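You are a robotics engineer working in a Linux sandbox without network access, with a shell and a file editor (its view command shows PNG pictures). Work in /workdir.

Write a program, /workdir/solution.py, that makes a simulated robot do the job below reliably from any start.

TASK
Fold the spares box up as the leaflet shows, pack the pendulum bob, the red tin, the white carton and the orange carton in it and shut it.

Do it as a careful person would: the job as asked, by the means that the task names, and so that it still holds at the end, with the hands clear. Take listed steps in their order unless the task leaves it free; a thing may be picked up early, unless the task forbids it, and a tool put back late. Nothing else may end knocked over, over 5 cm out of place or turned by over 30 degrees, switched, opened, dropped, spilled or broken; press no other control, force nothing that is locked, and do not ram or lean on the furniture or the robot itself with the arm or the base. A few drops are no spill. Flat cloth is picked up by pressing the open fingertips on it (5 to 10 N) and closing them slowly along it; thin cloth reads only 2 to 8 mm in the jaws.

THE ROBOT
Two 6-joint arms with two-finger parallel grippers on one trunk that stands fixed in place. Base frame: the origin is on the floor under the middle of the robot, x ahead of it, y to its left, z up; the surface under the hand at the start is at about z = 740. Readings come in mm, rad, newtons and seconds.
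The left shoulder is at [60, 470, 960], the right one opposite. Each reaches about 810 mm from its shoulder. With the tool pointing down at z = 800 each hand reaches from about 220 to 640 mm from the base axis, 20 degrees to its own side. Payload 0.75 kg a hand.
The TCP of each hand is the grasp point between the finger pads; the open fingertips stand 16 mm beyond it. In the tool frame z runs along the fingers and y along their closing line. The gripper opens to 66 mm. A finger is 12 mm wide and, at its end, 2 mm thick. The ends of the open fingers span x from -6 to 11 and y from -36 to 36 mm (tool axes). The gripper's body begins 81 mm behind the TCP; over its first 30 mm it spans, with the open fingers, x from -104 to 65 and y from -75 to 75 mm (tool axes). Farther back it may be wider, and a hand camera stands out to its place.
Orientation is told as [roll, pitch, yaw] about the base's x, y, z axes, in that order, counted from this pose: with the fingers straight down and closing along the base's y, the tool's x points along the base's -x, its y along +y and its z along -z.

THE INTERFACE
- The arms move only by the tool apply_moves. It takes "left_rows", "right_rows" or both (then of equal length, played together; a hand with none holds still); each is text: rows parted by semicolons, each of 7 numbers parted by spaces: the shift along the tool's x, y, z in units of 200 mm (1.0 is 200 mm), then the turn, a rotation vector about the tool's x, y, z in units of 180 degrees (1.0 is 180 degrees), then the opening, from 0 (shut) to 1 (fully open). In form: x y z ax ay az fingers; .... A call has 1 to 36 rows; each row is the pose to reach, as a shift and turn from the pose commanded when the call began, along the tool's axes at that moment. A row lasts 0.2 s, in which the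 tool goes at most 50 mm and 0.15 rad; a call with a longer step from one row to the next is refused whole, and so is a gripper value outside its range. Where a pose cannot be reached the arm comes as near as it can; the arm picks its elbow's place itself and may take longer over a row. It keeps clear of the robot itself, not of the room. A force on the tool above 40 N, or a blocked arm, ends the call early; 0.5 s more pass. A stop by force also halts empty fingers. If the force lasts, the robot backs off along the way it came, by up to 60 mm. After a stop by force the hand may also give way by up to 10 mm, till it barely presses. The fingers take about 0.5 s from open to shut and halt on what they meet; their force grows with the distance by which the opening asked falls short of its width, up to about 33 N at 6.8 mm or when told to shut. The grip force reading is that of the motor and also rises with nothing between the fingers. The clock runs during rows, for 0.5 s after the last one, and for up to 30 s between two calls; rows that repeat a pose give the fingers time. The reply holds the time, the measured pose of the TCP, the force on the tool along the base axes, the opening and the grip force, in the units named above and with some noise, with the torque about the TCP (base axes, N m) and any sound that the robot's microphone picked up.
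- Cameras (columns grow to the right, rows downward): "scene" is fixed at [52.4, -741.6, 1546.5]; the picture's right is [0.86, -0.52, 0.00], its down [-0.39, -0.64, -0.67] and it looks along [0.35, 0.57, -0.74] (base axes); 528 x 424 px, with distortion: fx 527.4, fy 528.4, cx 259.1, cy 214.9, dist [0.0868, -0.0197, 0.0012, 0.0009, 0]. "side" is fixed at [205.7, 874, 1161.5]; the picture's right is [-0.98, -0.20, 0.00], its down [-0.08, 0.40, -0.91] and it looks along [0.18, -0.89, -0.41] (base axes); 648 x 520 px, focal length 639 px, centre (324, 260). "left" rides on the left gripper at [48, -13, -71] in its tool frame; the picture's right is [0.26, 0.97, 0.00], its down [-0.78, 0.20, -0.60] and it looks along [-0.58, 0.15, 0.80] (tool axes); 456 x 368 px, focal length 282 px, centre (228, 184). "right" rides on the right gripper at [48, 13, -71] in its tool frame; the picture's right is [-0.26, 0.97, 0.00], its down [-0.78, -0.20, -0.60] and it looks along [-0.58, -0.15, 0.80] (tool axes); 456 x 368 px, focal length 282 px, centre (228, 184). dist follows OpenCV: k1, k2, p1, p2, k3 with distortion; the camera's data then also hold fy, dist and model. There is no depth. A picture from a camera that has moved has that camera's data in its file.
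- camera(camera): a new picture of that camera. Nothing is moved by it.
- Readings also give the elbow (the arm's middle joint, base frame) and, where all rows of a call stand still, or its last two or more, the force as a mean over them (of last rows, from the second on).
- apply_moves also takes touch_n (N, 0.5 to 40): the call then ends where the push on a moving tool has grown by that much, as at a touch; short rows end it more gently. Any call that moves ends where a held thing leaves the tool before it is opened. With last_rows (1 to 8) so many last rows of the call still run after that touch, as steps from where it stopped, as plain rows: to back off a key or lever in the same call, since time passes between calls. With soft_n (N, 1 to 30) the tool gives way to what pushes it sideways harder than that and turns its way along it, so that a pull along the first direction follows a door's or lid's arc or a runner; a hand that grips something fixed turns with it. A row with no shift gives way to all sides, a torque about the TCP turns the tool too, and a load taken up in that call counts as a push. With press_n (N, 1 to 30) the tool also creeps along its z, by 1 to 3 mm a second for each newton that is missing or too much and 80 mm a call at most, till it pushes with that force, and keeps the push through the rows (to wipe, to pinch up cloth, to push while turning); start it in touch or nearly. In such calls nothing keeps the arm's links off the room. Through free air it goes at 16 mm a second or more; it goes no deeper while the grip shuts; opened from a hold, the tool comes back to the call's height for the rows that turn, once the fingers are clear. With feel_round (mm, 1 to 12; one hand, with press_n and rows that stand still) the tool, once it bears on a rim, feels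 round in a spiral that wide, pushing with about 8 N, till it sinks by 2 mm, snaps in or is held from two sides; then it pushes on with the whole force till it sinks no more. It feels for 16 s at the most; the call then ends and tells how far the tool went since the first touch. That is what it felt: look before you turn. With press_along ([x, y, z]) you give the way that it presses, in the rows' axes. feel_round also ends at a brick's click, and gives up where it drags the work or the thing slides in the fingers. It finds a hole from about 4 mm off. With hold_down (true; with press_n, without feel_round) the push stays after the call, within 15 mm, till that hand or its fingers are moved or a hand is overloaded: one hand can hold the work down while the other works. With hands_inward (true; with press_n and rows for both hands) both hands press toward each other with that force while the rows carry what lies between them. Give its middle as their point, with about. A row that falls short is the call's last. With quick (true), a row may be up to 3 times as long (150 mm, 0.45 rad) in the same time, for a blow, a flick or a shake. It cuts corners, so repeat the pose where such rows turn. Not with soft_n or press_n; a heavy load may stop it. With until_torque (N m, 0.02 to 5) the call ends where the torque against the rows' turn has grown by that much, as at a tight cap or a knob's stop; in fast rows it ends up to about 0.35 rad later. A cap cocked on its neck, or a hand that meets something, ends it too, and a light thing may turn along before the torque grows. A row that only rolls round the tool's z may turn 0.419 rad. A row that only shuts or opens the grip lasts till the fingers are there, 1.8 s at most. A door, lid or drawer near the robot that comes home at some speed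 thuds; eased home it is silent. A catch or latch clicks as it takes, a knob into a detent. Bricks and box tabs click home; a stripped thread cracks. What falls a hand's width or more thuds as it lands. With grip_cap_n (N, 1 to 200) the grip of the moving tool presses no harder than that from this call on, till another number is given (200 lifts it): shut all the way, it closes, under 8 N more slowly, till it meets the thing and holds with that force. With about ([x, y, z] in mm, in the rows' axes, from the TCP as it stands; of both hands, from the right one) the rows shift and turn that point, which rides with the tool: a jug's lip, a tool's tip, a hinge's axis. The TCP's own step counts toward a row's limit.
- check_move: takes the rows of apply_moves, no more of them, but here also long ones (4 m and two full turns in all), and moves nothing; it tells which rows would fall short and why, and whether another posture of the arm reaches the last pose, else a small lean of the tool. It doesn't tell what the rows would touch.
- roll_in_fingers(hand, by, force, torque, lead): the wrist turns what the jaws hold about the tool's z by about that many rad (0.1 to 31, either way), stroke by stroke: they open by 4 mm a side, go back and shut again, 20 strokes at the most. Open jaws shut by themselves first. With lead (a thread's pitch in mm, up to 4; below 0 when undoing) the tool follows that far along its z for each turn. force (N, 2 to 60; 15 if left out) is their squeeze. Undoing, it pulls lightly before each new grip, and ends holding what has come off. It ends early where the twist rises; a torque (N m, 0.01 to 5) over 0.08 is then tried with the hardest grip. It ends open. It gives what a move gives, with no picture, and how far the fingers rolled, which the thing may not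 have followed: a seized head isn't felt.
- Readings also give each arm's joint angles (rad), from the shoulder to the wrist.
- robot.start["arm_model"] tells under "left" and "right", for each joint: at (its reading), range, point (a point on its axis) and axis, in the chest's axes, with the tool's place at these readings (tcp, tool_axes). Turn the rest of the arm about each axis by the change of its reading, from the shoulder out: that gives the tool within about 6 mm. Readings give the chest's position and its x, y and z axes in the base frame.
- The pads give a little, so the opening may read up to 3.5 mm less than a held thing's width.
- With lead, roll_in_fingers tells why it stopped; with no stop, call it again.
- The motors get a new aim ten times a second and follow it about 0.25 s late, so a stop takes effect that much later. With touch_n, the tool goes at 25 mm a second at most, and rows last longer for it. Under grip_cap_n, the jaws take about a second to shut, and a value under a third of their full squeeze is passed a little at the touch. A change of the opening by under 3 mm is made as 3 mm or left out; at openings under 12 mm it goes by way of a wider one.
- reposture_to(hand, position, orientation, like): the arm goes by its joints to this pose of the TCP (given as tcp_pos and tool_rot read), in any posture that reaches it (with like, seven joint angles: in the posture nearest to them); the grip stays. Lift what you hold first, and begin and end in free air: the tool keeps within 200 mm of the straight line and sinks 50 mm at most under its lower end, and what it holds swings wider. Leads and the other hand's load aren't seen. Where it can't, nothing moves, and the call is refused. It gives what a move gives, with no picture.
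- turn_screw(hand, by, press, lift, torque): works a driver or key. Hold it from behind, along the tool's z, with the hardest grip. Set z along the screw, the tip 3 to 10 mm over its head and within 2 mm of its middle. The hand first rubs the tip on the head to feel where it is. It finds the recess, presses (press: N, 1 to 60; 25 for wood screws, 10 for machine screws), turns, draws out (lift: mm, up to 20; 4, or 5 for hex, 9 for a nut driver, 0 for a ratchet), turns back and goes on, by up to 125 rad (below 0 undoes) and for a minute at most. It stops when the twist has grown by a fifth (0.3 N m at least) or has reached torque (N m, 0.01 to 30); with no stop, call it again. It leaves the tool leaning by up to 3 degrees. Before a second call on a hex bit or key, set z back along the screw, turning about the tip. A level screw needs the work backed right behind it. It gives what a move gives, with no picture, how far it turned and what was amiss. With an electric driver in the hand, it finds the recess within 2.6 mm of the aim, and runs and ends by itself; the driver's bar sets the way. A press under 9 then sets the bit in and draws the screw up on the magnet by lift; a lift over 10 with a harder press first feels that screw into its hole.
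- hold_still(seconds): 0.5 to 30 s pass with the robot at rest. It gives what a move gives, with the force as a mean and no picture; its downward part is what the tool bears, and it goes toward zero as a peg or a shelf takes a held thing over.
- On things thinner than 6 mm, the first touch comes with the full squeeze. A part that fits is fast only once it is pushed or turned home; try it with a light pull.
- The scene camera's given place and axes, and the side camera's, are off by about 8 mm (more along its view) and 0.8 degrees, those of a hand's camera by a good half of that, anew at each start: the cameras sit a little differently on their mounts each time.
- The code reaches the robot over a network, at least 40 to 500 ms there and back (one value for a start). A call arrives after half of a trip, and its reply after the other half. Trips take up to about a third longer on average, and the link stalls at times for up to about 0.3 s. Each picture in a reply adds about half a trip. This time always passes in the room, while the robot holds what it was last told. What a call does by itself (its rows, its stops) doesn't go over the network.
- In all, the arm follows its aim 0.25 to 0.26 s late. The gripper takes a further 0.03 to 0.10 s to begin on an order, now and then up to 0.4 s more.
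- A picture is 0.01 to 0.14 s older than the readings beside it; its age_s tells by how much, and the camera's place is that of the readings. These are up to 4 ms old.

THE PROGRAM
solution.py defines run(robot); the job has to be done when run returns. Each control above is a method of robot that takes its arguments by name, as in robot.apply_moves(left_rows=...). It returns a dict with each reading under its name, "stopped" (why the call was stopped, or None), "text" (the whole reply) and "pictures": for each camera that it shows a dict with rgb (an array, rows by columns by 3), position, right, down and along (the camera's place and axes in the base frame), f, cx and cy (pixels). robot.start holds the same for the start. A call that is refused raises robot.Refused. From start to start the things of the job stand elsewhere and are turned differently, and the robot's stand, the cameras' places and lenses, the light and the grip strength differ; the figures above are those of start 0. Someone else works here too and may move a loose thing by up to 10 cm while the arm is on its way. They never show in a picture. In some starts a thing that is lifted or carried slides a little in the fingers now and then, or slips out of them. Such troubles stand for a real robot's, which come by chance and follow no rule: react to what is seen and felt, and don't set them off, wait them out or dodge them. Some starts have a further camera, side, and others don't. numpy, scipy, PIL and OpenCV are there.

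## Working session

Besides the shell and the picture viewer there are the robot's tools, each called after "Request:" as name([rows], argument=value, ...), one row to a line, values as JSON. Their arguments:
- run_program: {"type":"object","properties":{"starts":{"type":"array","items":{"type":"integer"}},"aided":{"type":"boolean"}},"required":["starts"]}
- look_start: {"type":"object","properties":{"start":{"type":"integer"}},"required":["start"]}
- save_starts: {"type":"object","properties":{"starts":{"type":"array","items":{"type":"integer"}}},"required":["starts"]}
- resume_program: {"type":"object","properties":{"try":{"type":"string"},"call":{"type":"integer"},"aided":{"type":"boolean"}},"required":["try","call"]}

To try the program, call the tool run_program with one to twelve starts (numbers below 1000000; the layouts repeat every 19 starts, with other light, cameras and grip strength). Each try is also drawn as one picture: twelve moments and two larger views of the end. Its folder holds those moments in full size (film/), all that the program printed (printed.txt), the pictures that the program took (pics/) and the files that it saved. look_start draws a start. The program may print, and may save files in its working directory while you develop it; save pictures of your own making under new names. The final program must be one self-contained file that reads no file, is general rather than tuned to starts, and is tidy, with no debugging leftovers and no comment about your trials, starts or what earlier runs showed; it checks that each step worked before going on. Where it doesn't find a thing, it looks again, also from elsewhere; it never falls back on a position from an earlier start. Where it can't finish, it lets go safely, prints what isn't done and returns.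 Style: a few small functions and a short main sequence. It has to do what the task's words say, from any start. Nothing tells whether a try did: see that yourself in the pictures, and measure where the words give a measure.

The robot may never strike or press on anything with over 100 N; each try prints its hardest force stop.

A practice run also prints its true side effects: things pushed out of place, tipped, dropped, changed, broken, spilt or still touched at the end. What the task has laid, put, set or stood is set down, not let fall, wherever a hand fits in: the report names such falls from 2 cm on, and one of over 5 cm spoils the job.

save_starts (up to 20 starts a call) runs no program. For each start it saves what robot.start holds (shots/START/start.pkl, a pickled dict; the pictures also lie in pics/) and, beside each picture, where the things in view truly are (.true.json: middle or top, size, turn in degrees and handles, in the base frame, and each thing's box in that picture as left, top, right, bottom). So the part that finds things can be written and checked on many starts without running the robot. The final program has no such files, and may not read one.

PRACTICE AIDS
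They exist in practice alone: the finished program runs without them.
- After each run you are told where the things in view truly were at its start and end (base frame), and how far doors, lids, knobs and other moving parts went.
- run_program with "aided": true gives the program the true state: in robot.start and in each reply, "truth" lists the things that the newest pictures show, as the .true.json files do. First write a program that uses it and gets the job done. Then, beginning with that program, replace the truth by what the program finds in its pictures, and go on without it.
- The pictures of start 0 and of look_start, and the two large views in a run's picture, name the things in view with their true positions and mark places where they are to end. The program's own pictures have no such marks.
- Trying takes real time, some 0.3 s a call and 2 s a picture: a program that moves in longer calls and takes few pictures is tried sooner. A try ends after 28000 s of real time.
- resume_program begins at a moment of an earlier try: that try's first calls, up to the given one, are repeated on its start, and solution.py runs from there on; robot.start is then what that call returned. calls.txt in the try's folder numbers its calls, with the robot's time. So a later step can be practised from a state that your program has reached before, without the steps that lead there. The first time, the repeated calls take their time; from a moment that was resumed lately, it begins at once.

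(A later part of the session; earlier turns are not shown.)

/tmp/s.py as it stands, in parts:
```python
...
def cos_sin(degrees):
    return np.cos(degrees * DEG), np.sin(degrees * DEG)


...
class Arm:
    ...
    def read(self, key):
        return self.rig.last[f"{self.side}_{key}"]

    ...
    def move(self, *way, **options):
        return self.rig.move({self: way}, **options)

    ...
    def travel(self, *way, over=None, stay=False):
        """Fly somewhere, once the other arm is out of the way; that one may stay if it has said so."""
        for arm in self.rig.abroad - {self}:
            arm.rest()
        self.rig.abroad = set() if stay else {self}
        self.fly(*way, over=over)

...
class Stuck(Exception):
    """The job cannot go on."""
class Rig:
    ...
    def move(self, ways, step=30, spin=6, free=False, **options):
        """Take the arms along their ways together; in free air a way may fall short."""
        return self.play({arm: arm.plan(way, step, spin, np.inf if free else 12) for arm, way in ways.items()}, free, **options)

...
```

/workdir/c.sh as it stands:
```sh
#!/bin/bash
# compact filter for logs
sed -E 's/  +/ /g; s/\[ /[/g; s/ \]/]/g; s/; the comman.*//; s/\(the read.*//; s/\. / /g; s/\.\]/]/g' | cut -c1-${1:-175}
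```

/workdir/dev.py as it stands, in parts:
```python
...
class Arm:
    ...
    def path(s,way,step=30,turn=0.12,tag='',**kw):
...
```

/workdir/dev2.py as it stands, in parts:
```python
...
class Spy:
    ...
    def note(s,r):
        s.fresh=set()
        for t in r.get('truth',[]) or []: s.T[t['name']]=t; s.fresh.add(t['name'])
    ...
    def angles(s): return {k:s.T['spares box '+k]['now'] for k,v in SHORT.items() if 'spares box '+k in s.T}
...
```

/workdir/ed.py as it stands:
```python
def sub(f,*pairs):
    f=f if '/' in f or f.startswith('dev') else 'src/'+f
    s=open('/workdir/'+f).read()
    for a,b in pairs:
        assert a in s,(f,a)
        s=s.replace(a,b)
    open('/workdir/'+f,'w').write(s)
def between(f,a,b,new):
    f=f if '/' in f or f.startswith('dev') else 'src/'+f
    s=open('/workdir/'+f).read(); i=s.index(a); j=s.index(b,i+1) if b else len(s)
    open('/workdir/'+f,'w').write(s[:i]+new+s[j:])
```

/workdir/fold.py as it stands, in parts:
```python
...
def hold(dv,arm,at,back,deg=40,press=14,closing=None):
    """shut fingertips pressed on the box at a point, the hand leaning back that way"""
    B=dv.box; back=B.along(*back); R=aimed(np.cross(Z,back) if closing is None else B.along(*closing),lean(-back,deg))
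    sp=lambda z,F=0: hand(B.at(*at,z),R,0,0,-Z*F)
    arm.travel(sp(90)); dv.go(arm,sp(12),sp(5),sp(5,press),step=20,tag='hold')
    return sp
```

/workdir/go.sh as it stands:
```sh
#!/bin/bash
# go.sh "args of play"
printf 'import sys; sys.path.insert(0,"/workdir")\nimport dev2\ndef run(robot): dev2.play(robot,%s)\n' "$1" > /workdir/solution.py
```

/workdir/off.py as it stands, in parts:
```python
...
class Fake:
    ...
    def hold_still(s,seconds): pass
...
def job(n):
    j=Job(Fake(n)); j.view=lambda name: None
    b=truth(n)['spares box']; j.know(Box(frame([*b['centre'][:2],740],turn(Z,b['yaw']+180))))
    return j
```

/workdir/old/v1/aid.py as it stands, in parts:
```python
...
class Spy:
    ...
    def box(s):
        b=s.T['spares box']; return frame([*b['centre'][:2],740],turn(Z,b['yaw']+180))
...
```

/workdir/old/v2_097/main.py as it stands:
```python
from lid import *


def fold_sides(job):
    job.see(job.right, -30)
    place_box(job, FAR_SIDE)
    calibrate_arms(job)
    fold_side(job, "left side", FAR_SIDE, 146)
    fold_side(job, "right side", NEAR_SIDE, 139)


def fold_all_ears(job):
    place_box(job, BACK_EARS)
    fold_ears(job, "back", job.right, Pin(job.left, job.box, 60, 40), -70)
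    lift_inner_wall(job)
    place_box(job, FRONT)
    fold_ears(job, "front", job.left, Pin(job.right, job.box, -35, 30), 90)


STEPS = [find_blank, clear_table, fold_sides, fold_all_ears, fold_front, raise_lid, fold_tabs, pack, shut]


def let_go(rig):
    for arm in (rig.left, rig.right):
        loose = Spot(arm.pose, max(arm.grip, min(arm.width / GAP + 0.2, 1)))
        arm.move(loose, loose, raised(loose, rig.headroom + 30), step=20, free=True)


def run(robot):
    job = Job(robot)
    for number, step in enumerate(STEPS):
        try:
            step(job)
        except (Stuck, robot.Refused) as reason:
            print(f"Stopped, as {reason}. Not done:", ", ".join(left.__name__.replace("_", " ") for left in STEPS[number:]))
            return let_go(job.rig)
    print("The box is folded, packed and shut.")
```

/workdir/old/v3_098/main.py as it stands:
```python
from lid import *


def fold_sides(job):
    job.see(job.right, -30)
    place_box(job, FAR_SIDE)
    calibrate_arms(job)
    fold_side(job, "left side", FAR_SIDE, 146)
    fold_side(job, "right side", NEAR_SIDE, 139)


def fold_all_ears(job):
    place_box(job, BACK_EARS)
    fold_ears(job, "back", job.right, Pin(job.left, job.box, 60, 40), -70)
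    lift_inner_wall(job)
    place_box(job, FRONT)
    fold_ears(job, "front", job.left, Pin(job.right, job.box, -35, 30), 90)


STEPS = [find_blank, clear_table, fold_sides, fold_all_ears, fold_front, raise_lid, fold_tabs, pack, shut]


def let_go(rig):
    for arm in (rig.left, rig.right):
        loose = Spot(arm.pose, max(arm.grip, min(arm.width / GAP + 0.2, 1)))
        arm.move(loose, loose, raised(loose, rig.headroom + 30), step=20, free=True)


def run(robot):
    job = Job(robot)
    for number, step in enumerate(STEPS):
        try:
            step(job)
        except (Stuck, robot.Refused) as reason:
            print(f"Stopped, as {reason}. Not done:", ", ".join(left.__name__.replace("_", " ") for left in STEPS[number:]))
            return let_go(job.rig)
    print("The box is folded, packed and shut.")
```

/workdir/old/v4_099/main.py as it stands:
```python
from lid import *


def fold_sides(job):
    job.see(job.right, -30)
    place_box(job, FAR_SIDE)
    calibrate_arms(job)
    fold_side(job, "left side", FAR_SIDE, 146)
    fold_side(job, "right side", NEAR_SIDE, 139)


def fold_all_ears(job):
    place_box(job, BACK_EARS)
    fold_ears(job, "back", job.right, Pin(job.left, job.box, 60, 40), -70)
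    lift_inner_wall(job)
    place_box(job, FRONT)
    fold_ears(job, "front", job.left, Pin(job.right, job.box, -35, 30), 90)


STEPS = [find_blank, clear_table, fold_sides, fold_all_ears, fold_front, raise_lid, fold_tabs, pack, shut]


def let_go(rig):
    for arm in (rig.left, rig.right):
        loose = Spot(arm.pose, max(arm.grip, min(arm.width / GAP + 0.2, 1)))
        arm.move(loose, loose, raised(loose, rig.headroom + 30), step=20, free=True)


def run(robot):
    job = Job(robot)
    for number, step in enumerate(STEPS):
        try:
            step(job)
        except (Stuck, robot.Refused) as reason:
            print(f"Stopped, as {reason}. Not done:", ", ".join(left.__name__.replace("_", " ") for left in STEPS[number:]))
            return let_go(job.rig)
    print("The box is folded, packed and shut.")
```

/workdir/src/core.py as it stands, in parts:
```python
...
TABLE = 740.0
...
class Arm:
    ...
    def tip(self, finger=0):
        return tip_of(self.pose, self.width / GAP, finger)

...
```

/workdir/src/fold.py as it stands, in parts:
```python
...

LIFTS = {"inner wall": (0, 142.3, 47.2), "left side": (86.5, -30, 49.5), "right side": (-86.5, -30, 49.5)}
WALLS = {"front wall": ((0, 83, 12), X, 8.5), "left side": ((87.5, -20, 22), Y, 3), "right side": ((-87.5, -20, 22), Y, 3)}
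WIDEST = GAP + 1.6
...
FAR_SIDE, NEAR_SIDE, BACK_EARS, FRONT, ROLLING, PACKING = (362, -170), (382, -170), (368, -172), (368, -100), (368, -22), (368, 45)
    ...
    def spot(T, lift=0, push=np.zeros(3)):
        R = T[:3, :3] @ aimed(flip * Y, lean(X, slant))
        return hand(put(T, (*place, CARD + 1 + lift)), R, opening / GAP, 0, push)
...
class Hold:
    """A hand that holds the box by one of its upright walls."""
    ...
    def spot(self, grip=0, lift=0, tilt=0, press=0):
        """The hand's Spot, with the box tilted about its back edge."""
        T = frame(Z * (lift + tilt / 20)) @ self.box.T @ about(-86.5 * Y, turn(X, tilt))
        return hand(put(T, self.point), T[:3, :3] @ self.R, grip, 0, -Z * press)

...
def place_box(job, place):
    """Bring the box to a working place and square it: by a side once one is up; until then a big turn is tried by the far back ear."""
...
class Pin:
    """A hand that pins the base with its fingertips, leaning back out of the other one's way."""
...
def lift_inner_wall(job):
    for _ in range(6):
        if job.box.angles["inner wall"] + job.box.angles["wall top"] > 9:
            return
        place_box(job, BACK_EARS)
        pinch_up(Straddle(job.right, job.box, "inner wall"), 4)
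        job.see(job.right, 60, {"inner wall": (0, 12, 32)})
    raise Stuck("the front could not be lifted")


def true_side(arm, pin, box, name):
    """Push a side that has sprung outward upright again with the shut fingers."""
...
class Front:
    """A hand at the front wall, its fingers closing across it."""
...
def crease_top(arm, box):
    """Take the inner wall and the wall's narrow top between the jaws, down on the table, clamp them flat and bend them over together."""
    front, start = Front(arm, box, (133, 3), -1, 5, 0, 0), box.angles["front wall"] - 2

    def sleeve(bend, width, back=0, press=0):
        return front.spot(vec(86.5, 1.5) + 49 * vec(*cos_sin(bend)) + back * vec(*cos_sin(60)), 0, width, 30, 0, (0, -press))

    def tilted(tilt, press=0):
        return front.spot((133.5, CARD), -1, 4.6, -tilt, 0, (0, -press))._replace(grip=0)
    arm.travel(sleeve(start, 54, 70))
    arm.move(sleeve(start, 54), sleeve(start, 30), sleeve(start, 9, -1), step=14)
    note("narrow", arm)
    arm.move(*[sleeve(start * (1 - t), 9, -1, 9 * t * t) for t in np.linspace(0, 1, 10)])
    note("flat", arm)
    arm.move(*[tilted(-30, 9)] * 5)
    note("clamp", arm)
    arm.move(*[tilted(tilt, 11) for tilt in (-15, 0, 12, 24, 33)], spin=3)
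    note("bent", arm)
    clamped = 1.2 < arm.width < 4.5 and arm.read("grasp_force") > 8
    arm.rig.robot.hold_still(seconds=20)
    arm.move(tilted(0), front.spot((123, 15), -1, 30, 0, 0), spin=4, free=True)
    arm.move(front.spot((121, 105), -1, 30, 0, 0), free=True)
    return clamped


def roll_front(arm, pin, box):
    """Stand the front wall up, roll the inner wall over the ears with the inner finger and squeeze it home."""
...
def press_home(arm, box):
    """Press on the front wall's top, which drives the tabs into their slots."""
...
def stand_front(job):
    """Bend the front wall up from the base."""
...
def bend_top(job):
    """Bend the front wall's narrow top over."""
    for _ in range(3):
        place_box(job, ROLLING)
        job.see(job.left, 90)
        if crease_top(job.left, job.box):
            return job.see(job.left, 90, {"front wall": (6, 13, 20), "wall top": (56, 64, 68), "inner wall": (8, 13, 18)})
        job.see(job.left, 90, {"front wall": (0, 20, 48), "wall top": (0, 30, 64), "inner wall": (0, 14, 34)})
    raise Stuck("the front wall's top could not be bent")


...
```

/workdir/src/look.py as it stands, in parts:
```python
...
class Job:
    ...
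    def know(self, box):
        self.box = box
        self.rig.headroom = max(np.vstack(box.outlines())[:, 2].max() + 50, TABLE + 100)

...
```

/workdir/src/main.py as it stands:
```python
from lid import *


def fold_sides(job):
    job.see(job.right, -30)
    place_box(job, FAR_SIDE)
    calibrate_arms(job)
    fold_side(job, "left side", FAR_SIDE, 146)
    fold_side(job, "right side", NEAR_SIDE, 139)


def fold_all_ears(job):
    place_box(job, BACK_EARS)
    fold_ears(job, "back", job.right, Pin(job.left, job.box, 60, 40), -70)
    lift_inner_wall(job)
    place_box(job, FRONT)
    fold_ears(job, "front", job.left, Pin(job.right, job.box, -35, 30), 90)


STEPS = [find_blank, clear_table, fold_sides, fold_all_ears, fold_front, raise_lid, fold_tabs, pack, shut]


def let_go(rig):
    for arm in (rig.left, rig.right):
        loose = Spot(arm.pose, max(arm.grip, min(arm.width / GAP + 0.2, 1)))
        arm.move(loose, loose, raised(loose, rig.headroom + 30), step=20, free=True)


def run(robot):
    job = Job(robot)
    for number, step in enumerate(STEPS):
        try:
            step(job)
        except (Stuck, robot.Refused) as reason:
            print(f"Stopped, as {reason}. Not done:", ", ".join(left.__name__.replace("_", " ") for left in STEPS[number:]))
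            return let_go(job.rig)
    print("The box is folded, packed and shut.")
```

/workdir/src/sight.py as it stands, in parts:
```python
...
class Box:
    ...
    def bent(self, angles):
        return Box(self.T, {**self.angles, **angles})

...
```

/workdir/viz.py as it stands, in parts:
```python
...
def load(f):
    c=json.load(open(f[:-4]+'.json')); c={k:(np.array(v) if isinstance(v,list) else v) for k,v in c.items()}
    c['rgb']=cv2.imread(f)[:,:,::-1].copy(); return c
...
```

```bash
cd /workdir; python3 - <<'EOF'
from ed import *
between('src/fold.py','def crease_top(arm, box):','def roll_front(', '''def crease_top(arm, box, depth=4, last=33):
    """Clamp the inner wall and the wall's narrow top flat between the jaws, take them down to the table and bend them over together."""
    front = Front(arm, box, (133, 3), -1, 5, 0, 0)
    start = box.angles["front wall"] + 0.47 * (box.angles["wall top"] + box.angles["inner wall"]) - 8

    def sleeve(bend, width, depth=depth, press=0):
        return front.spot(vec(86.5, 1.5) + 49 * vec(*cos_sin(bend)) - depth * vec(*cos_sin(60)), 0, width, 30, 0, (0, -press))

    def tilted(tilt, press=0):
        return front.spot((133.5, CARD), -1, 4.6, -tilt, 0, (0, -press))._replace(grip=0)
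    arm.travel(sleeve(start, 54, -70))
    arm.move(sleeve(start, 54), sleeve(start, 30), sleeve(start, 14), *[sleeve(start, 0)] * 3, step=14)
    note("narrow", arm)
    arm.move(*[sleeve(start * (1 - t), 0, depth + t * (1 - depth), 9 * t * t) for t in np.linspace(0, 1, 10)])
    note("flat", arm)
    if arm.tip(front.outer)[2] > TABLE + 6:
        arm.move(*[sleeve(0, arm.width + 7, 1, 9)] * 5)
        note("loose", arm)
    arm.move(*[tilted(-30, 9)] * 3, *[tilted(tilt, 11) for tilt in (-15, 0, 12, 24, last)], spin=3)
    note("bent", arm)
    clamped = 1.2 < arm.width < 4.5 and arm.read("grasp_force") > 8
    arm.rig.robot.hold_still(seconds=20)
    arm.move(tilted(0), front.spot((123, 15), -1, 30, 0, 0), spin=4, free=True)
    arm.move(front.spot((121, 105), -1, 30, 0, 0), free=True)
    return clamped


''')
between('src/fold.py','def roll_in(job):',None,'''def front_stands(job):
    """The front wall stays up only once the inner wall is down."""
    job.see(job.left, 60, {"front wall": (10, 89, 90), "wall top": (50, 82, 82), "inner wall": (10, 98, 98)})
    return job.box.angles["front wall"] > 82


def roll_in(job):
    """Set the sides upright and roll the inner wall in; true if the front wall then stands."""
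    job.rig.heard = ""
    place_box(job, ROLLING)
    with Pin(job.right, job.box, -35, 30) as pin:
        job.see(job.left, 90)
        for name in ("left side", "right side"):
            if job.box.angles[name] < 83:
                true_side(job.left, pin, job.box, name)
                job.see(job.left, 90, {name: (70, 84, 94)})
        roll_front(job.left, pin, job.box)
    return front_stands(job)


def latch_front(job):
    """Press and squeeze the front wall until its tabs have clicked; false if it springs open instead."""
    for _ in range(3):
        press_home(job.left, job.box)
        if not front_stands(job) or "click" in job.rig.heard:
            break
        with Hold(job.left, job.box, "front wall", 20) as hold:
            job.left.move(*[hold.spot(press=18)] * 4)
            note("again", job.left)
        if not front_stands(job):
            break
    return job.box.angles["front wall"] > 82


def fold_front(job):
    stand_front(job)
    bend_top(job)
    if not any(roll_in(job) and latch_front(job) for _ in range(5)):
        raise Stuck("the inner wall could not be rolled in")
    square = dict.fromkeys(["left side", "right side", "left front ear", "right front ear", "front wall"], 89.3)
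    job.know(job.box.bent({**square, "wall top": 82, "inner wall": 97}))
''')
EOF
cat > exp.py <<'EOF'
from main import *
import os
def variant(L):
    f='/workdir/counter'; k=int(open(f).read()); open(f,'w').write(str(k+1)); return L[k%len(L)]
def before_crease(job): pass
V=eval(open('/workdir/variants').read())
def crease(job):
    v=variant(V); note("V"+str(v).replace(' ',''), job.left)
    print(crease_top(job.left, job.box, *v))
    job.see(job.left, 90, {"front wall": (6, 13, 20), "wall top": (56, 64, 68), "inner wall": (8, 13, 18)})
crease.show='F T I'
def roll(job):
    print(roll_in(job) and latch_front(job))
roll.show='F T I LS RS'
def latch(job): pass
EOF
echo 0 > counter; echo "[(13,33),(4,43)]" > variants
./go.sh "steps=['find_blank','clear_table','fold_sides','fold_all_ears','before_crease','crease','roll','latch'],verbose=('crease','stood','low','squeeze','wiped','release','home','again'),pics=True,resume=('102_start199',453)"
```

```text
(no output)
```

Request:
resume_program(try="102_start199", call=453, aided=true)

```text
start 199: the program ran to its end; ended at 1269 s after 85 calls; force stops 1, the hardest at 40 N; side effects: none; picture: runs/109_start199/film.png
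truly, at the start (base frame, mm): spares box middle [470.0, -302.0, 741.0], turned 166.0 degrees; pendulum bob middle [610.0, -37.0, 749.0], turned 49.0 degrees; spares box inside top [470.0, -304.0, 743.0], turned 166.0 degrees; red tin middle [394.0, -54.0, 749.0], turned -34.0 degrees; white carton middle [310.0, 267.0, 749.0], turned 104.0 degrees; orange carton middle [503.0, 56.0, 750.0], turned 85.0 degrees; spares box right front ear middle [389.0, -167.0, 741.0], turned to -0.0 degrees (shut 90.0, open 0.0); spares box right side middle [362.0, -276.0, 741.0], turned to 0.0 degrees (shut 90.0, open 0.0); spares box front wall middle [496.0, -194.0, 741.0], turned to -0.0 degrees (shut 90.0, open 0.0); spares box wall top middle [503.0, -167.0, 741.0], turned to -0.0 degrees (shut 90.0, open 0.0); spares box inner wall middle [509.0, -140.0, 741.0], turned to 0.0 degrees (shut 90.0, open 0.0); spares box right back ear middle [336.0, -384.0, 741.0], turned to 0.0 degrees (shut 90.0, open 0.0); spares box back wall middle [444.0, -410.0, 741.0], turned to -0.0 degrees (shut 90.0, open 0.0); pendulum spider middle [502.0, 230.0, 765.0], turned -92.0 degrees; spares box left front ear middle [605.0, -219.0, 741.0], turned to -0.0 degrees (shut 90.0, open 0.0); spares box left side middle [578.0, -328.0, 741.0], turned to 0.0 degrees (shut 90.0, open 0.0)
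truly, at the end (base frame, mm): spares box middle [375.0, -22.0, 741.0], turned 176.0 degrees; pendulum bob middle [336.0, 510.0, 749.0], turned 130.0 degrees; spares box inside top [375.0, -24.0, 743.0], turned 176.0 degrees; red tin middle [397.0, 271.0, 749.0], turned -8.0 degrees; white carton middle [310.0, 267.0, 749.0], turned 104.0 degrees; orange carton middle [341.0, 392.0, 750.0], turned 112.0 degrees; spares box inner wall middle [382.0, 90.0, 816.0], turned to 13.1 degrees (shut 90.0, open 0.0); spares box right front ear middle [311.0, 66.0, 776.0], turned to 89.7 degrees (shut 90.0, open 0.0); spares box wall top middle [381.0, 86.0, 789.0], turned to 5.0 degrees (shut 90.0, open 0.0); spares box right side middle [279.0, -16.0, 764.0], turned to 66.6 degrees (shut 90.0, open 0.0); spares box front wall middle [381.0, 75.0, 764.0], turned to 64.9 degrees (shut 90.0, open 0.0); spares box right back ear middle [298.0, -106.0, 775.0], turned to 77.9 degrees (shut 90.0, open 0.0); spares box left front ear middle [448.0, 58.0, 775.0], turned to 87.7 degrees (shut 90.0, open 0.0); yellow carton middle [360.0, -735.0, 750.0], turned -10.0 degrees; spares box left side middle [470.0, -28.0, 764.0], turned to 67.9 degrees (shut 90.0, open 0.0); spares box left back ear middle [440.0, -114.0, 774.0], turned to 80.3 degrees (shut 90.0, open 0.0)
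truly, parts that move: spares box right front ear turns from 90 (shut) to 0 (open) degrees: -0 at the start, -0 to 151.8 on the way, 89.7 at the end; spares box right side turns from 90 (shut) to 0 (open) degrees: 0 at the start, 0 to 92 on the way, 66.6 at the end; spares box front wall turns from 90 (shut) to 0 (open) degrees: -0 at the start, -0 to 112.6 on the way, 64.9 at the end; spares box wall top turns from 90 (shut) to 0 (open) degrees: -0 at the start, -8.4 to 33.2 on the way, 5 at the end; spares box inner wall turns from 90 (shut) to 0 (open) degrees: 0 at the start, 0 to 27 on the way, 13.1 at the end; spares box right back ear turns from 90 (shut) to 0 (open) degrees: 0 at the start, 0 to 78.1 on the way, 77.9 at the end; spares box back wall turns from 90 (shut) to 0 (open) degrees: -0 at the start, -0 to 0.1 on the way, 0 at the end; spares box left front ear turns from 90 (shut) to 0 (open) degrees: -0 at the start, -0 to 152 on the way, 87.7 at the end
False
False
```

Request:
resume_program(try="102_start199", call=453, aided=true)

```text
start 199: the program ran to its end; ended at 1095 s after 6 calls; force stops 0; side effects: wp front is still touched; wp roll is still touched; wp inner is still touched; picture: runs/110_start199/film.png
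truly, at the start (base frame, mm): spares box middle [470.0, -302.0, 741.0], turned 166.0 degrees; pendulum bob middle [610.0, -37.0, 749.0], turned 49.0 degrees; spares box inside top [470.0, -304.0, 743.0], turned 166.0 degrees; red tin middle [394.0, -54.0, 749.0], turned -34.0 degrees; white carton middle [310.0, 267.0, 749.0], turned 104.0 degrees; orange carton middle [503.0, 56.0, 750.0], turned 85.0 degrees; spares box right front ear middle [389.0, -167.0, 741.0], turned to -0.0 degrees (shut 90.0, open 0.0); spares box right side middle [362.0, -276.0, 741.0], turned to 0.0 degrees (shut 90.0, open 0.0); spares box front wall middle [496.0, -194.0, 741.0], turned to -0.0 degrees (shut 90.0, open 0.0); spares box wall top middle [503.0, -167.0, 741.0], turned to -0.0 degrees (shut 90.0, open 0.0); spares box inner wall middle [509.0, -140.0, 741.0], turned to 0.0 degrees (shut 90.0, open 0.0); spares box right back ear middle [336.0, -384.0, 741.0], turned to 0.0 degrees (shut 90.0, open 0.0); spares box back wall middle [444.0, -410.0, 741.0], turned to -0.0 degrees (shut 90.0, open 0.0); pendulum spider middle [502.0, 230.0, 765.0], turned -92.0 degrees; spares box left front ear middle [605.0, -219.0, 741.0], turned to -0.0 degrees (shut 90.0, open 0.0); spares box left side middle [578.0, -328.0, 741.0], turned to 0.0 degrees (shut 90.0, open 0.0)
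truly, at the end (base frame, mm): spares box middle [375.0, -25.0, 742.0], turned 176.0 degrees; pendulum bob middle [336.0, 510.0, 749.0], turned 130.0 degrees; spares box inside top [375.0, -26.0, 744.0], turned 176.0 degrees; red tin middle [397.0, 271.0, 749.0], turned -8.0 degrees; white carton middle [310.0, 267.0, 749.0], turned 104.0 degrees; orange carton middle [341.0, 392.0, 750.0], turned 112.0 degrees; spares box wall top middle [385.0, 112.0, 747.0], turned to 54.9 degrees (shut 90.0, open 0.0); spares box inner wall middle [386.0, 122.0, 772.0], turned to 13.1 degrees (shut 90.0, open 0.0); spares box front wall middle [383.0, 86.0, 743.0], turned to 2.9 degrees (shut 90.0, open 0.0); spares box left front ear middle [442.0, 57.0, 769.0], turned to 83.6 degrees (shut 90.0, open 0.0); spares box right front ear middle [320.0, 69.0, 770.0], turned to 78.3 degrees (shut 90.0, open 0.0); pendulum spider middle [502.0, 230.0, 765.0], turned -92.0 degrees; spares box left side middle [464.0, -31.0, 767.0], turned to 82.9 degrees (shut 90.0, open 0.0); spares box right side middle [285.0, -18.0, 767.0], turned to 81.5 degrees (shut 90.0, open 0.0); spares box left back ear middle [431.0, -117.0, 770.0], turned to 80.4 degrees (shut 90.0, open 0.0); spares box right back ear middle [305.0, -109.0, 771.0], turned to 78.0 degrees (shut 90.0, open 0.0)
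truly, parts that move: spares box right front ear turns from 90 (shut) to 0 (open) degrees: -0 at the start, -0 to 79.2 on the way, 78.3 at the end; spares box right side turns from 90 (shut) to 0 (open) degrees: 0 at the start, 0 to 82.8 on the way, 81.5 at the end; spares box front wall turns from 90 (shut) to 0 (open) degrees: -0 at the start, -0 to 46.8 on the way, 2.9 at the end; spares box wall top turns from 90 (shut) to 0 (open) degrees: -0 at the start, -0 to 54.9 on the way, 54.9 at the end; spares box inner wall turns from 90 (shut) to 0 (open) degrees: 0 at the start, 0 to 14.4 on the way, 13.1 at the end; spares box right back ear turns from 90 (shut) to 0 (open) degrees: 0 at the start, 0 to 78.1 on the way, 78 at the end; spares box back wall turns from 90 (shut) to 0 (open) degrees: -0 at the start, -0 to -0 on the way, -0 at the end; spares box left front ear turns from 90 (shut) to 0 (open) degrees: -0 at the start, -0 to 83.8 on the way, 83.6 at the end
```

```bash
cd /workdir; for d in runs/109* runs/110*; do echo "## $d"; cat $d/log.txt | ./c.sh 150; done
```

```text
## runs/109_start199
454 V(13,33) [-65.1 109.6 237.4] [-79.9 46.3 237.6] [-11 13 -6] g 63.4 0.0 box 375 -23 -4 | F=42 T=1 I=14
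457 narrow [3.2 109.8 26.2] [3.2 105.5 28.8] [-4 4 7] g 3.4 24.9 box 375 -24 -4 | F=51 T=3 I=14
459 flat [4 121.4 16.7] [3.9 113.6 21.6] [-4 0 26] g 7.6 24.9 box 375 -22 -4 | F=34 T=15 I=14
461 loose [2.8 134.3 0.9] [2.7 118.4 10.3] [1 -3 14] g 16.9 14.5 box 375 -20 -4 t1 | F=14 T=13 I=27
!! 462 STOP row 26 (left hand): the force on the tool passed its limit (array([382., 77., 787]), array([7., -12., 5]), [-0.218, 1.403, 1.021])
463 bent [3.1 113.5 37.7] [3 101.4 33.2] [8 -11 5] g 11.3 19.0 box 375 -18 -4 | F=70 T=32 I=15
470 see [-2.7 0.5 0.4] n313 m0.1% box 374 -7 -4 | F=40(-8) T=20(+40) I=14(-3)
== crease done at call 470, 1135 s, real 34 s cpu 1
480 see [-1.5 -1.3 0.4] n275 m0.0% box 372 -19 -3 | F~38(-6) T~20(+40) I~14(-3) RS=83 LS=82
486 see [-2.3 1.9 0.6] n369 m0.1% box 372 -19 -3 | F=38(-16) T=20(+40) I~14 RS=83 LS=82
495 see [-0.8 -0.5 0.4] n465 m0.1% box 371 -18 -2 | F=38(-16) T=20(+40) I~14 RS=83 LS=84
504 see [-2.9 1 0.1] n426 m0.0% box 372 -19 -2 | F=37(-19) T=20(+42) I~14 RS=83 LS=84
509 stood [1.8 76.6 46.1] [-3.7 33.8 81.2] [-11 11 19] g 54.0 10.9 box 373 -20 -3 | F=102 T=11 I=11 RS=72 LS=72
525 low [3.7 89.1 12.5] [3.9 28.6 12.5] [-8 11 13] g 58.9 2.6 box 373 -20 -3 | F=83 T=20 I=15 RS=67 LS=68
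527 squeeze [7.2 84.6 17.4] [7.2 81 17.4] [9 -9 4] g 2.0 24.9 box 375 -22 -4 | F=89 T=-8 I=2 RS=67 LS=68
529 wiped [6.7 84.9 17.4] [6.7 81.3 17.4] [2 -3 4] g 2.0 24.9 box 375 -22 -4 | F=88 T=-8 I=2 RS=67 LS=68
531 release [6 97.7 14.5] [6.4 57.2 14.5] [-4 9 4] g 38.9 0.0 box 375 -22 -4 | F=74 T=12 I=18 RS=67 LS=68
538 see [-2.8 0.6 0.9] n316 m0.0% box 375 -22 -4 | F=65 T=5(+76) I=13(+86) RS=67(+13) LS=68(+3)
== roll done at call 538, 1268 s, real 123 s cpu 4
== latch done at call 538, 1268 s, real 123 s cpu 4
ALL DONE
## runs/110_start199
454 V(4,43) [-65.1 109.6 237.4] [-79.9 46.3 237.6] [-11 13 -6] g 63.4 0.0 box 375 -23 -4 | F=42 T=1 I=14
457 narrow [3 116.8 32.1] [3 112.5 34.7] [-5 6 6] g 3.4 24.9 box 375 -25 -4 | F=47 T=8 I=13
459 flat [3.7 134.2 1.6] [3.7 127.5 5.5] [0 1 13] g 6.2 24.9 box 375 -25 -4 | F=3 T=55 I=13
STUCK in crease 459 the left hand cannot reach [380 101 756]
```

```bash
cd /workdir; python3 - <<'EOF'
from ed import *
sub('src/fold.py',
('def crease_top(arm, box, depth=4, last=33):','def crease_top(arm, box, depth):'),
('''    if arm.tip(front.outer)[2] > TABLE + 6:
        arm.move(*[sleeve(0, arm.width + 7, 1, 9)] * 5)
        note("loose", arm)
''','''    if arm.tip(front.outer)[2] > TABLE + 7:
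        arm.move(sleeve(start / 2, 0), sleeve(start, 0), *[sleeve(start, 54)] * 3, sleeve(start, 54, -70), step=14, free=True)
        return False
'''),
('(-15, 0, 12, 24, last)','(-15, 0, 12, 24, 33)'),
('''    for _ in range(3):
        place_box(job, ROLLING)
        job.see(job.left, 90)
        if crease_top(job.left, job.box):''','''    for depth in (4, -1, 2):
        place_box(job, ROLLING)
        job.see(job.left, 90)
        if crease_top(job.left, job.box, depth):'''),
('''{"front wall": (0, 20, 48), "wall top": (0, 30, 64), "inner wall": (0, 14, 34)}''','''{"front wall": (0, 36, 48), "wall top": (0, 8, 64), "inner wall": (0, 14, 34)}'''))
EOF
cat t11.py | head -40; cat off.py | head -40
cat > exp.py <<'EOF'
from main import *
import os, fold
def variant(L):
    f='/workdir/counter'; k=int(open(f).read()); open(f,'w').write(str(k+1)); return L[k%len(L)]
def before_crease(job): pass
V=eval(open('/workdir/variants').read())
def crease(job):
    v=variant(V); note("V"+str(v).replace(' ',''), job.left)
    plain=fold.crease_top
    fold.crease_top=lambda arm,box,depth: plain(arm,box,depth+v)
    bend_top(job)
crease.show='F T I'
def roll(job):
    print(roll_in(job) and latch_front(job))
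roll.show='F T I LS RS'
def latch(job): pass
EOF
echo 0 > counter; echo "[8,0]" > variants
```

```text
from offv import *
import glob
errs=[]
for f in sorted(glob.glob('runs/09[16]_*/state_*.pkl')):
    S=pickle.load(open(f,'rb'))
    if S['step']==1: errs.append((S['left']['errors'],S['right']['errors']))
pickle.dump(errs,open('errs.pkl','wb'))
R=Run('096_start23'); job=R.job; L,Rr=job.left,job.right
print('crease by left: least tilt range over',len(errs),'calibrations')
for y in (-100,-70,-40,-10):
  for aside in (0,8):
    out=[]
    for e in errs:
        L.errors=e[0]; box=Box(frame((368,y,TABLE),turn(Z,-3))); fr=Front(L,box,(132,3),-1,5,10,aside)
        ok=[t for t in range(-45,50,5) if L.reaches(fr.spot((133,3),-1,5,10,aside),fr.spot((133,3),-1,5,-t,aside))]
        out.append((min(ok),max(ok)))
    print(y,aside,np.max(out,0)[0],np.min(out,0)[1],np.max(out,0)[1])
def tab(arm,box,name,point,slant,flip,goal,rise):
    def spot(bend, width, back=0, lift=0):
        up = rise * max(bend, 0) / goal
        T = box.bent({name: bend, "back wall": box.angles["back wall"] + up, "lid": box.angles["lid"] + 0.7 * up}).frames()[name]
        pointing = T[:3, :3] @ turn(Z, slant) @ Y
        return hand(put(T, (*point, CARD / 2)) - back * pointing + Z * lift, aimed(flip * T[:3, 2], pointing), width / GAP)
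    way=[spot(0,40,40,40),spot(0,40,40)]+[spot(b,0) for b in np.linspace(0,goal,8)]
    q=None;m5=9
    for k,s in enumerate(way):
        q=arm.posture(s.T,q)
        if q is None: return 'x%d'%k
        m5=min(m5,q[4])
    return '%.2f'%m5
for name,(place,point,aslant,goal,rise) in TABS.items():
  for B,LID in ((14,12),(16,16),(20,12),(27,12)):
    o=[]
    for sl in aslant*vec(2,1.5,1,0.5,0,-0.5):
        res=[]
        for e in errs:
            Rr.errors=e[1]; box=Box(frame((*place,TABLE)),{'back wall':B,'lid':LID})
            res.append(min(tab(Rr,box,name,point,sl,f,goal,rise) for f in (1,-1)))
        o.append('%+.0f:%d %s'%(sl,sum(r[0]!='x' for r in res),max(res)))
    print(name,B,LID,' | '.join(o))
# offline helpers: a fake robot that follows the plans exactly
import sys, pickle, json, glob, copy
sys.path.insert(0,'/workdir/src')
from main import *
import core
np.set_printoptions(precision=2,suppress=True,linewidth=200)
class Fake:
    Refused=RuntimeError
    def __init__(s,n): s.start=pickle.load(open(f'/workdir/shots/{n}/start.pkl','rb')); s.rows=0; s.calls=0; s.trace=[]
    def hold_still(s,seconds): pass
def fake_play(self, plans, free, **o):
    self.last=dict(self.last)
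    for arm,rows in plans.items():
        self.robot.rows+=len(rows); self.robot.calls+=1
        self.robot.trace.append((arm,[r.wanted for r in rows]))
        arm.row=rows[-1]
        q=np.zeros(7); q[JOINTS]=arm.row.wanted
        self.last[arm.side+'_joint angles']=q
    return True
core.Rig.play=fake_play
def truth(n):
    T={}
    for f in glob.glob(f'/workdir/shots/{n}/pics/*.true.json')+glob.glob(f'/workdir/shots/{n}/*.true.json'):
        j=json.load(open(f))
        for t in (j if isinstance(j,list) else j['things']): T[t['name']]=t
    return T
def job(n):
    j=Job(Fake(n)); j.view=lambda name: None
    b=truth(n)['spares box']; j.know(Box(frame([*b['centre'][:2],740],turn(Z,b['yaw']+180))))
    return j
```

Request:
resume_program(try="102_start199", call=453, aided=true)

```text
start 199: the program ran to its end; ended at 1354 s after 122 calls; force stops 0; side effects: none; picture: runs/111_start199/film.png
truly, at the start (base frame, mm): spares box middle [470.0, -302.0, 741.0], turned 166.0 degrees; pendulum bob middle [610.0, -37.0, 749.0], turned 49.0 degrees; spares box inside top [470.0, -304.0, 743.0], turned 166.0 degrees; red tin middle [394.0, -54.0, 749.0], turned -34.0 degrees; white carton middle [310.0, 267.0, 749.0], turned 104.0 degrees; orange carton middle [503.0, 56.0, 750.0], turned 85.0 degrees; spares box right front ear middle [389.0, -167.0, 741.0], turned to -0.0 degrees (shut 90.0, open 0.0); spares box right side middle [362.0, -276.0, 741.0], turned to 0.0 degrees (shut 90.0, open 0.0); spares box front wall middle [496.0, -194.0, 741.0], turned to -0.0 degrees (shut 90.0, open 0.0); spares box wall top middle [503.0, -167.0, 741.0], turned to -0.0 degrees (shut 90.0, open 0.0); spares box inner wall middle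 [509.0, -140.0, 741.0], turned to 0.0 degrees (shut 90.0, open 0.0); spares box right back ear middle [336.0, -384.0, 741.0], turned to 0.0 degrees (shut 90.0, open 0.0); spares box back wall middle [444.0, -410.0, 741.0], turned to -0.0 degrees (shut 90.0, open 0.0); pendulum spider middle [502.0, 230.0, 765.0], turned -92.0 degrees; spares box left front ear middle [605.0, -219.0, 741.0], turned to -0.0 degrees (shut 90.0, open 0.0); spares box left side middle [578.0, -328.0, 741.0], turned to 0.0 degrees (shut 90.0, open 0.0)
truly, at the end (base frame, mm): spares box middle [376.0, -29.0, 742.0], turned 176.0 degrees; pendulum bob middle [336.0, 510.0, 749.0], turned 130.0 degrees; spares box inside top [376.0, -31.0, 743.0], turned 176.0 degrees; red tin middle [397.0, 271.0, 749.0], turned -8.0 degrees; white carton middle [310.0, 267.0, 749.0], turned 104.0 degrees; orange carton middle [341.0, 392.0, 750.0], turned 112.0 degrees; spares box wall top middle [381.0, 54.0, 791.0], turned to 89.7 degrees (shut 90.0, open 0.0); spares box right front ear middle [324.0, 58.0, 766.0], turned to 89.6 degrees (shut 90.0, open 0.0); spares box right side middle [289.0, -23.0, 766.0], turned to 89.2 degrees (shut 90.0, open 0.0); spares box inner wall middle [381.0, 51.0, 766.0], turned to 89.5 degrees (shut 90.0, open 0.0); spares box front wall middle [382.0, 58.0, 766.0], turned to 89.4 degrees (shut 90.0, open 0.0); spares box left front ear middle [439.0, 50.0, 766.0], turned to 89.6 degrees (shut 90.0, open 0.0); spares box right back ear middle [310.0, -114.0, 766.0], turned to 77.7 degrees (shut 90.0, open 0.0); spares box left side middle [462.0, -35.0, 766.0], turned to 89.2 degrees (shut 90.0, open 0.0); yellow carton middle [360.0, -735.0, 750.0], turned -10.0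 degrees; spares box left back ear middle [429.0, -121.0, 766.0], turned to 80.2 degrees (shut 90.0, open 0.0)
truly, parts that move: spares box right front ear turns from 90 (shut) to 0 (open) degrees: -0 at the start, -0 to 101.2 on the way, 89.6 at the end; spares box right side turns from 90 (shut) to 0 (open) degrees: 0 at the start, 0 to 91.3 on the way, 89.2 at the end; spares box front wall turns from 90 (shut) to 0 (open) degrees: -0 at the start, -0 to 90.3 on the way, 89.4 at the end; spares box wall top turns from 90 (shut) to 0 (open) degrees: -0 at the start, -0 to 108.8 on the way, 89.7 at the end; spares box inner wall turns from 90 (shut) to 0 (open) degrees: 0 at the start, 0 to 109.3 on the way, 89.5 at the end; spares box right back ear turns from 90 (shut) to 0 (open) degrees: 0 at the start, 0 to 78.1 on the way, 77.7 at the end; spares box back wall turns from 90 (shut) to 0 (open) degrees: -0 at the start, -0.4 to 0.1 on the way, -0.1 at the end; spares box left front ear turns from 90 (shut) to 0 (open) degrees: -0 at the start, -0 to 97.3 on the way, 89.6 at the end
True
```

```bash
cd /workdir; for d in runs/111*; do echo "## $d"; cat $d/log.txt | ./c.sh 150; done
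```

```text
## runs/111_start199
454 V8 [-65.1 109.6 237.4] [-79.9 46.3 237.6] [-11 13 -6] g 63.4 0.0 box 375 -23 -4 | F=42 T=1 I=14
458 see [-1.9 0.1 0.6] n272 m0.0% box 375 -23 -4 | F=42(+5) T=1 I=14(-7)
461 narrow [1.2 114.9 24.8] [1.2 109.8 27.8] [-5 5 7] g 4.3 25.8 box 376 -23 -4 | F=46 T=5 I=14
463 flat [0.9 130.6 7.7] [0.9 120.7 13.6] [0 0 18] g 9.9 24.7 box 376 -22 -4 t1 | F=20 T=28 I=14
468 see [-2 -0.2 0.1] n348 m0.0% box 377 -23 -4 | F=34(+8) T=10 I=14(-16)
472 see [-1.4 -0.6 0.3] n263 m0.0% box 377 -23 -4 | F=34(+8) T=10 I=14(-17)
475 narrow [3.2 121.2 26.7] [3.2 116.1 29.7] [-5 5 6] g 4.3 25.2 box 377 -26 -5 | F=38 T=19 I=13
477 flat [2.1 133.7 2.4] [2.1 126.5 6.5] [2 -2 10] g 6.7 24.7 box 378 -25 -4 | F=6 T=51 I=13
479 bent [2.5 136.7 5.2] [2.5 133.1 2.8] [-11 13 13] g 2.7 25.4 box 378 -24 -4 | T=108 I=19
486 see [0.2 0.5 0.7] n461 m0.0% box 376 -30 -4 | F=13 T=64(+4) I=11
== crease done at call 486, 1171 s, real 53 s cpu 3
493 see [-0.7 0.6 0.6] n455 m0.0% box 376 -30 -4 | F=13 T=64(+5) I~11 RS=82 LS=83
502 see [-2.4 0.2 0.5] n498 m0.0% box 377 -30 -4 | F=13 T=64(+6) I~11(-3) RS=83 LS=83
507 stood [4.8 87.3 34.9] [0.2 45.7 67.4] [-8 9 8] g 51.4 1.3 box 377 -31 -4 | F=90 T=56 I=16 RS=81 LS=82
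!! 511 STOP row 1 (left hand): the held thing left the tool
!! 513 STOP row 1 (left hand): the held thing left the tool
!! 515 STOP row 2 (left hand): the held thing left the tool
518 low [-0.8 89.6 7.3] [-0.6 60 7.5] [-3 2 7] g 28.0 1.7 box 377 -31 -4 | F=89 T=97 I=62 RS=90 LS=90
520 squeeze [-2.2 88 8.6] [-2.2 78.1 8.7] [7 -12 -5] g 8.3 21.5 box 376 -31 -4 | F=90 T=71 I=109 RS=89 LS=89
522 wiped [-2.1 87.4 9.1] [-2.1 77.5 9.2] [5 -9 -5] g 8.3 22.1 box 376 -30 -4 | F=90 T=71 I=109 RS=89 LS=89
524 release [-0 101.2 10.7] [0.3 61.2 10.6] [-8 11 3] g 38.4 0.1 box 376 -30 -4 | F=90 T=70 I=108 RS=88 LS=89
531 see [-1.6 0.5 0.5] n596 m0.0% box 375 -30 -4 | F=90 T=70(+10) I=108(-10) RS=88 LS=89
534 home [21.3 83.1 54] [-19.1 83.2 53.9] [-3 5 22] g 38.8 0.0 box 375 -30 -4 | F=90 T=70 I=108 RS=88 LS=88
539 see [-0.9 0.8 0.4] n620 m0.0% box 375 -30 -4 | F=90 T=70(+9) I=108(-10) RS=88 LS=88
543 again [0.1 87.9 13.2] [0.2 78 13.3] [-2 3 17] g 8.3 24.9 box 376 -30 -4 | F=90 T=72 I=108 RS=88 LS=88
549 see [-2.1 1.7 0.5] n579 m0.0% box 376 -29 -4 | F=90 T=70(+9) I=108(-10) RS=88 LS=88
552 home [21.2 81.8 54.2] [-20.2 81.7 54.1] [0 2 24] g 39.8 1.1 box 376 -29 -4 | F=90 T=70 I=108 RS=88 LS=88
557 see [-1.7 1 0.5] n611 m0.0% box 376 -29 -4 | F=90 T=70(+9) I=108(-10) RS=88 LS=88
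561 again [-0.1 86.6 15] [-0.1 76.7 15.1] [-2 5 15] g 8.3 24.9 box 376 -29 -4 | F=90 T=72 I=108 RS=88 LS=88
567 see [-2.2 0.7 0.4] n573 m0.0% box 376 -29 -4 | F=90 T=80 I=99 RS=89 LS=89
!! 569 heard: click, click
570 home [19.8 81.3 51.6] [-20.6 81.2 51.6] [-5 5 20] g 38.8 0.0 box 376 -29 -4 | F=90 T=90 I=90 RS=89 LS=89
575 see [-2.4 0.4 0.5] n601 m0.0% box 376 -29 -4 | F=89 T=90(-10) I=90(+8) RS=89 LS=89
== roll done at call 575, 1353 s, real 164 s cpu 11
== latch done at call 575, 1353 s, real 164 s cpu 11
ALL DONE
```

```bash
cd /workdir; sed -n '524,533p' runs/111_start199/calls.txt | cut -c1-100; wc -l runs/111_start199/calls.txt; ls runs/111_start199/*.pkl runs/111_start199/views | tr '\n' ' '
```

```text
524 1245.7 s camera
525 1247.3 s apply_moves
526 1249.7 s apply_moves
527 1254.4 s apply_moves
528 1258.2 s apply_moves
529 1258.4 s camera
530 1261.9 s apply_moves
531 1262.1 s camera
532 1267.3 s apply_moves
533 1269.7 s apply_moves
575 runs/111_start199/calls.txt
runs/111_start199/start.pkl runs/111_start199/state_486.pkl runs/111_start199/state_575.pkl  runs/111_start199/views: 0456.pkl 0458.pkl 0466.pkl 0468.pkl 0470.pkl 0472.pkl 0484.pkl 0486.pkl 0491.pkl 0493.pkl 0500.pkl 0502.pkl 0529.pkl 0531.pkl 0537.pkl 0539.pkl 0547.pkl 0549.pkl 0555.pkl 0557.pkl 0565.pkl 0567.pkl 0573.pkl 0575.pkl 
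```

```bash
cd /workdir; python3 - <<'EOF'
import pickle,sys
sys.path.insert(0,'src')
S=pickle.load(open('runs/111_start199/state_486.pkl','rb')); v=pickle.load(open('runs/111_start199/views/0537.pkl','rb'))
S['box'],S['angles']=v['box']; S['step']=7; S['abroad']=['left']
pickle.dump(S,open('runs/111_start199/state_530.pkl','wb'))
EOF
cat > exp.py <<'EOF'
from main import *
import os, fold
def variant(L):
    f='/workdir/counter'; k=int(open(f).read()); open(f,'w').write(str(k+1)); return L[k%len(L)]
def before_crease(job): pass
def crease(job): pass
def roll(job): pass
V=eval(open('/workdir/variants').read())
def latch(job):
    for a in (job.left,job.right): a.row=a.row._replace(aim=a.q+a.lag(a.q,np.zeros(6)),wanted=a.q,sense=np.zeros(6),load=np.zeros(6),grip=1)
    cap,z,press=variant(V); arm,box=job.left,job.box
    front = Front(arm, box, (88, 85), 1, 36, 28, 8)
    def spot(place, finger, width, slant, push=(0, 0)):
        return front.spot(place, finger, width, slant, 8, push)
    arm.travel(spot((80,90),0,40,0))
    arm.move(spot((80,z),0,40,0),*[spot((88,z),1,0,0)]*5,step=16)
    note("hard%d"%cap,arm)
    arm.move(*[spot((88,z),1,0,0)]*5,grip_cap_n=cap)
    note("light",arm)
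    arm.move(*[spot((88,z),1,0,0,(0,-p)) for p in (press/2,press,press,press)])
    note("wiped",arm)
    arm.move(spot((88,5),1,0,0),spot((84, 7), 0, 10, 0), *[spot((80, 10), 0, 40, 0)] * 2, step=3, grip_cap_n=200)
    note("release",arm)
    arm.move(spot((80, 110), 0, 60, 0), free=True)
    press_home(arm,box)
latch.show='F T I'
EOF
echo 0 > counter; echo "[(8,14,14),(5,14,12),(12,14,20)]" > variants
./go.sh "steps=['find_blank','clear_table','fold_sides','fold_all_ears','before_crease','crease','roll','latch'],verbose=('latch',),pics=True,resume=('111_start199',530)"
```

```text
(no output)
```

Request:
resume_program(try="111_start199", call=530, aided=true)

```text
start 199: the program ran to its end; ended at 1283 s after 14 calls; force stops 0; side effects: none; picture: runs/112_start199/film.png
truly, at the start (base frame, mm): spares box middle [470.0, -302.0, 741.0], turned 166.0 degrees; pendulum bob middle [610.0, -37.0, 749.0], turned 49.0 degrees; spares box inside top [470.0, -304.0, 743.0], turned 166.0 degrees; red tin middle [394.0, -54.0, 749.0], turned -34.0 degrees; white carton middle [310.0, 267.0, 749.0], turned 104.0 degrees; orange carton middle [503.0, 56.0, 750.0], turned 85.0 degrees; spares box right front ear middle [389.0, -167.0, 741.0], turned to -0.0 degrees (shut 90.0, open 0.0); spares box right side middle [362.0, -276.0, 741.0], turned to 0.0 degrees (shut 90.0, open 0.0); spares box front wall middle [496.0, -194.0, 741.0], turned to -0.0 degrees (shut 90.0, open 0.0); spares box wall top middle [503.0, -167.0, 741.0], turned to -0.0 degrees (shut 90.0, open 0.0); spares box inner wall middle [509.0, -140.0, 741.0], turned to 0.0 degrees (shut 90.0, open 0.0); spares box right back ear middle [336.0, -384.0, 741.0],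 turned to 0.0 degrees (shut 90.0, open 0.0); spares box back wall middle [444.0, -410.0, 741.0], turned to -0.0 degrees (shut 90.0, open 0.0); pendulum spider middle [502.0, 230.0, 765.0], turned -92.0 degrees; spares box left front ear middle [605.0, -219.0, 741.0], turned to -0.0 degrees (shut 90.0, open 0.0); spares box left side middle [578.0, -328.0, 741.0], turned to 0.0 degrees (shut 90.0, open 0.0)
truly, at the end (base frame, mm): spares box middle [376.0, -32.0, 741.0], turned 176.0 degrees; pendulum bob middle [336.0, 510.0, 749.0], turned 130.0 degrees; spares box inside top [376.0, -33.0, 743.0], turned 176.0 degrees; red tin middle [397.0, 271.0, 749.0], turned -8.0 degrees; white carton middle [310.0, 267.0, 749.0], turned 104.0 degrees; orange carton middle [341.0, 392.0, 750.0], turned 112.0 degrees; spares box wall top middle [382.0, 52.0, 791.0], turned to 88.9 degrees (shut 90.0, open 0.0); spares box inner wall middle [382.0, 48.0, 766.0], turned to 90.2 degrees (shut 90.0, open 0.0); spares box front wall middle [382.0, 55.0, 766.0], turned to 89.4 degrees (shut 90.0, open 0.0); spares box right front ear middle [324.0, 56.0, 766.0], turned to 89.6 degrees (shut 90.0, open 0.0); spares box left front ear middle [439.0, 47.0, 766.0], turned to 89.6 degrees (shut 90.0, open 0.0); spares box right side middle [289.0, -25.0, 766.0], turned to 89.2 degrees (shut 90.0, open 0.0); spares box left side middle [462.0, -38.0, 766.0], turned to 89.2 degrees (shut 90.0, open 0.0); spares box right back ear middle [309.0, -116.0, 766.0], turned to 77.8 degrees (shut 90.0, open 0.0); spares box left back ear middle [429.0, -124.0, 766.0], turned to 80.2 degrees (shut 90.0, open 0.0); spares box back wall middle [368.0, -143.0, 742.0], turned to 0.0 degrees (shut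 90.0, open 0.0)
truly, parts that move: spares box right front ear turns from 90 (shut) to 0 (open) degrees: -0 at the start, -0 to 101.2 on the way, 89.6 at the end; spares box right side turns from 90 (shut) to 0 (open) degrees: 0 at the start, 0 to 91.3 on the way, 89.2 at the end; spares box front wall turns from 90 (shut) to 0 (open) degrees: -0 at the start, -0 to 90.5 on the way, 89.4 at the end; spares box wall top turns from 90 (shut) to 0 (open) degrees: -0 at the start, -0 to 108.8 on the way, 88.9 at the end; spares box inner wall turns from 90 (shut) to 0 (open) degrees: 0 at the start, 0 to 109.3 on the way, 90.2 at the end; spares box right back ear turns from 90 (shut) to 0 (open) degrees: 0 at the start, 0 to 78.1 on the way, 77.8 at the end; spares box back wall turns from 90 (shut) to 0 (open) degrees: -0 at the start, -1.2 to 0.1 on the way, 0 at the end; spares box left front ear turns from 90 (shut) to 0 (open) degrees: -0 at the start, -0 to 97.3 on the way, 89.6 at the end
```

```bash
cd /workdir; for d in runs/112*; do echo "## $d"; cat $d/log.txt | ./c.sh 150; done
```

```text
## runs/112_start199
533 hard8 [0.6 85.8 21.6] [0.6 75.8 21.8] [8 -12 1] g 8.4 24.9 box 375 -32 -4 t1 | F=90 T=73 I=107
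535 light [0.6 87 21.1] [0.6 76.4 21.3] [7 -8 0] g 9.0 8.6 box 375 -31 -4 t1 | F=90 T=74 I=107
537 wiped [0.2 87.4 20.5] [0.2 76.8 20.7] [0 0 10] g 9.0 8.7 box 374 -31 -4 | F=90 T=80 I=101
!! 538 heard: click, click
539 release [-1.1 96.2 13.1] [-1 56.2 13.5] [-8 12 4] g 38.4 0.1 box 376 -31 -4 | F=90 T=82 I=98
543 home [21.7 82.3 52.3] [-21.1 82.3 52.1] [2 -1 24] g 41.2 0.1 box 376 -32 -4 | F=90 T=88 I=91
== latch done at call 544, 1283 s, real 12 s cpu 0
ALL DONE
```

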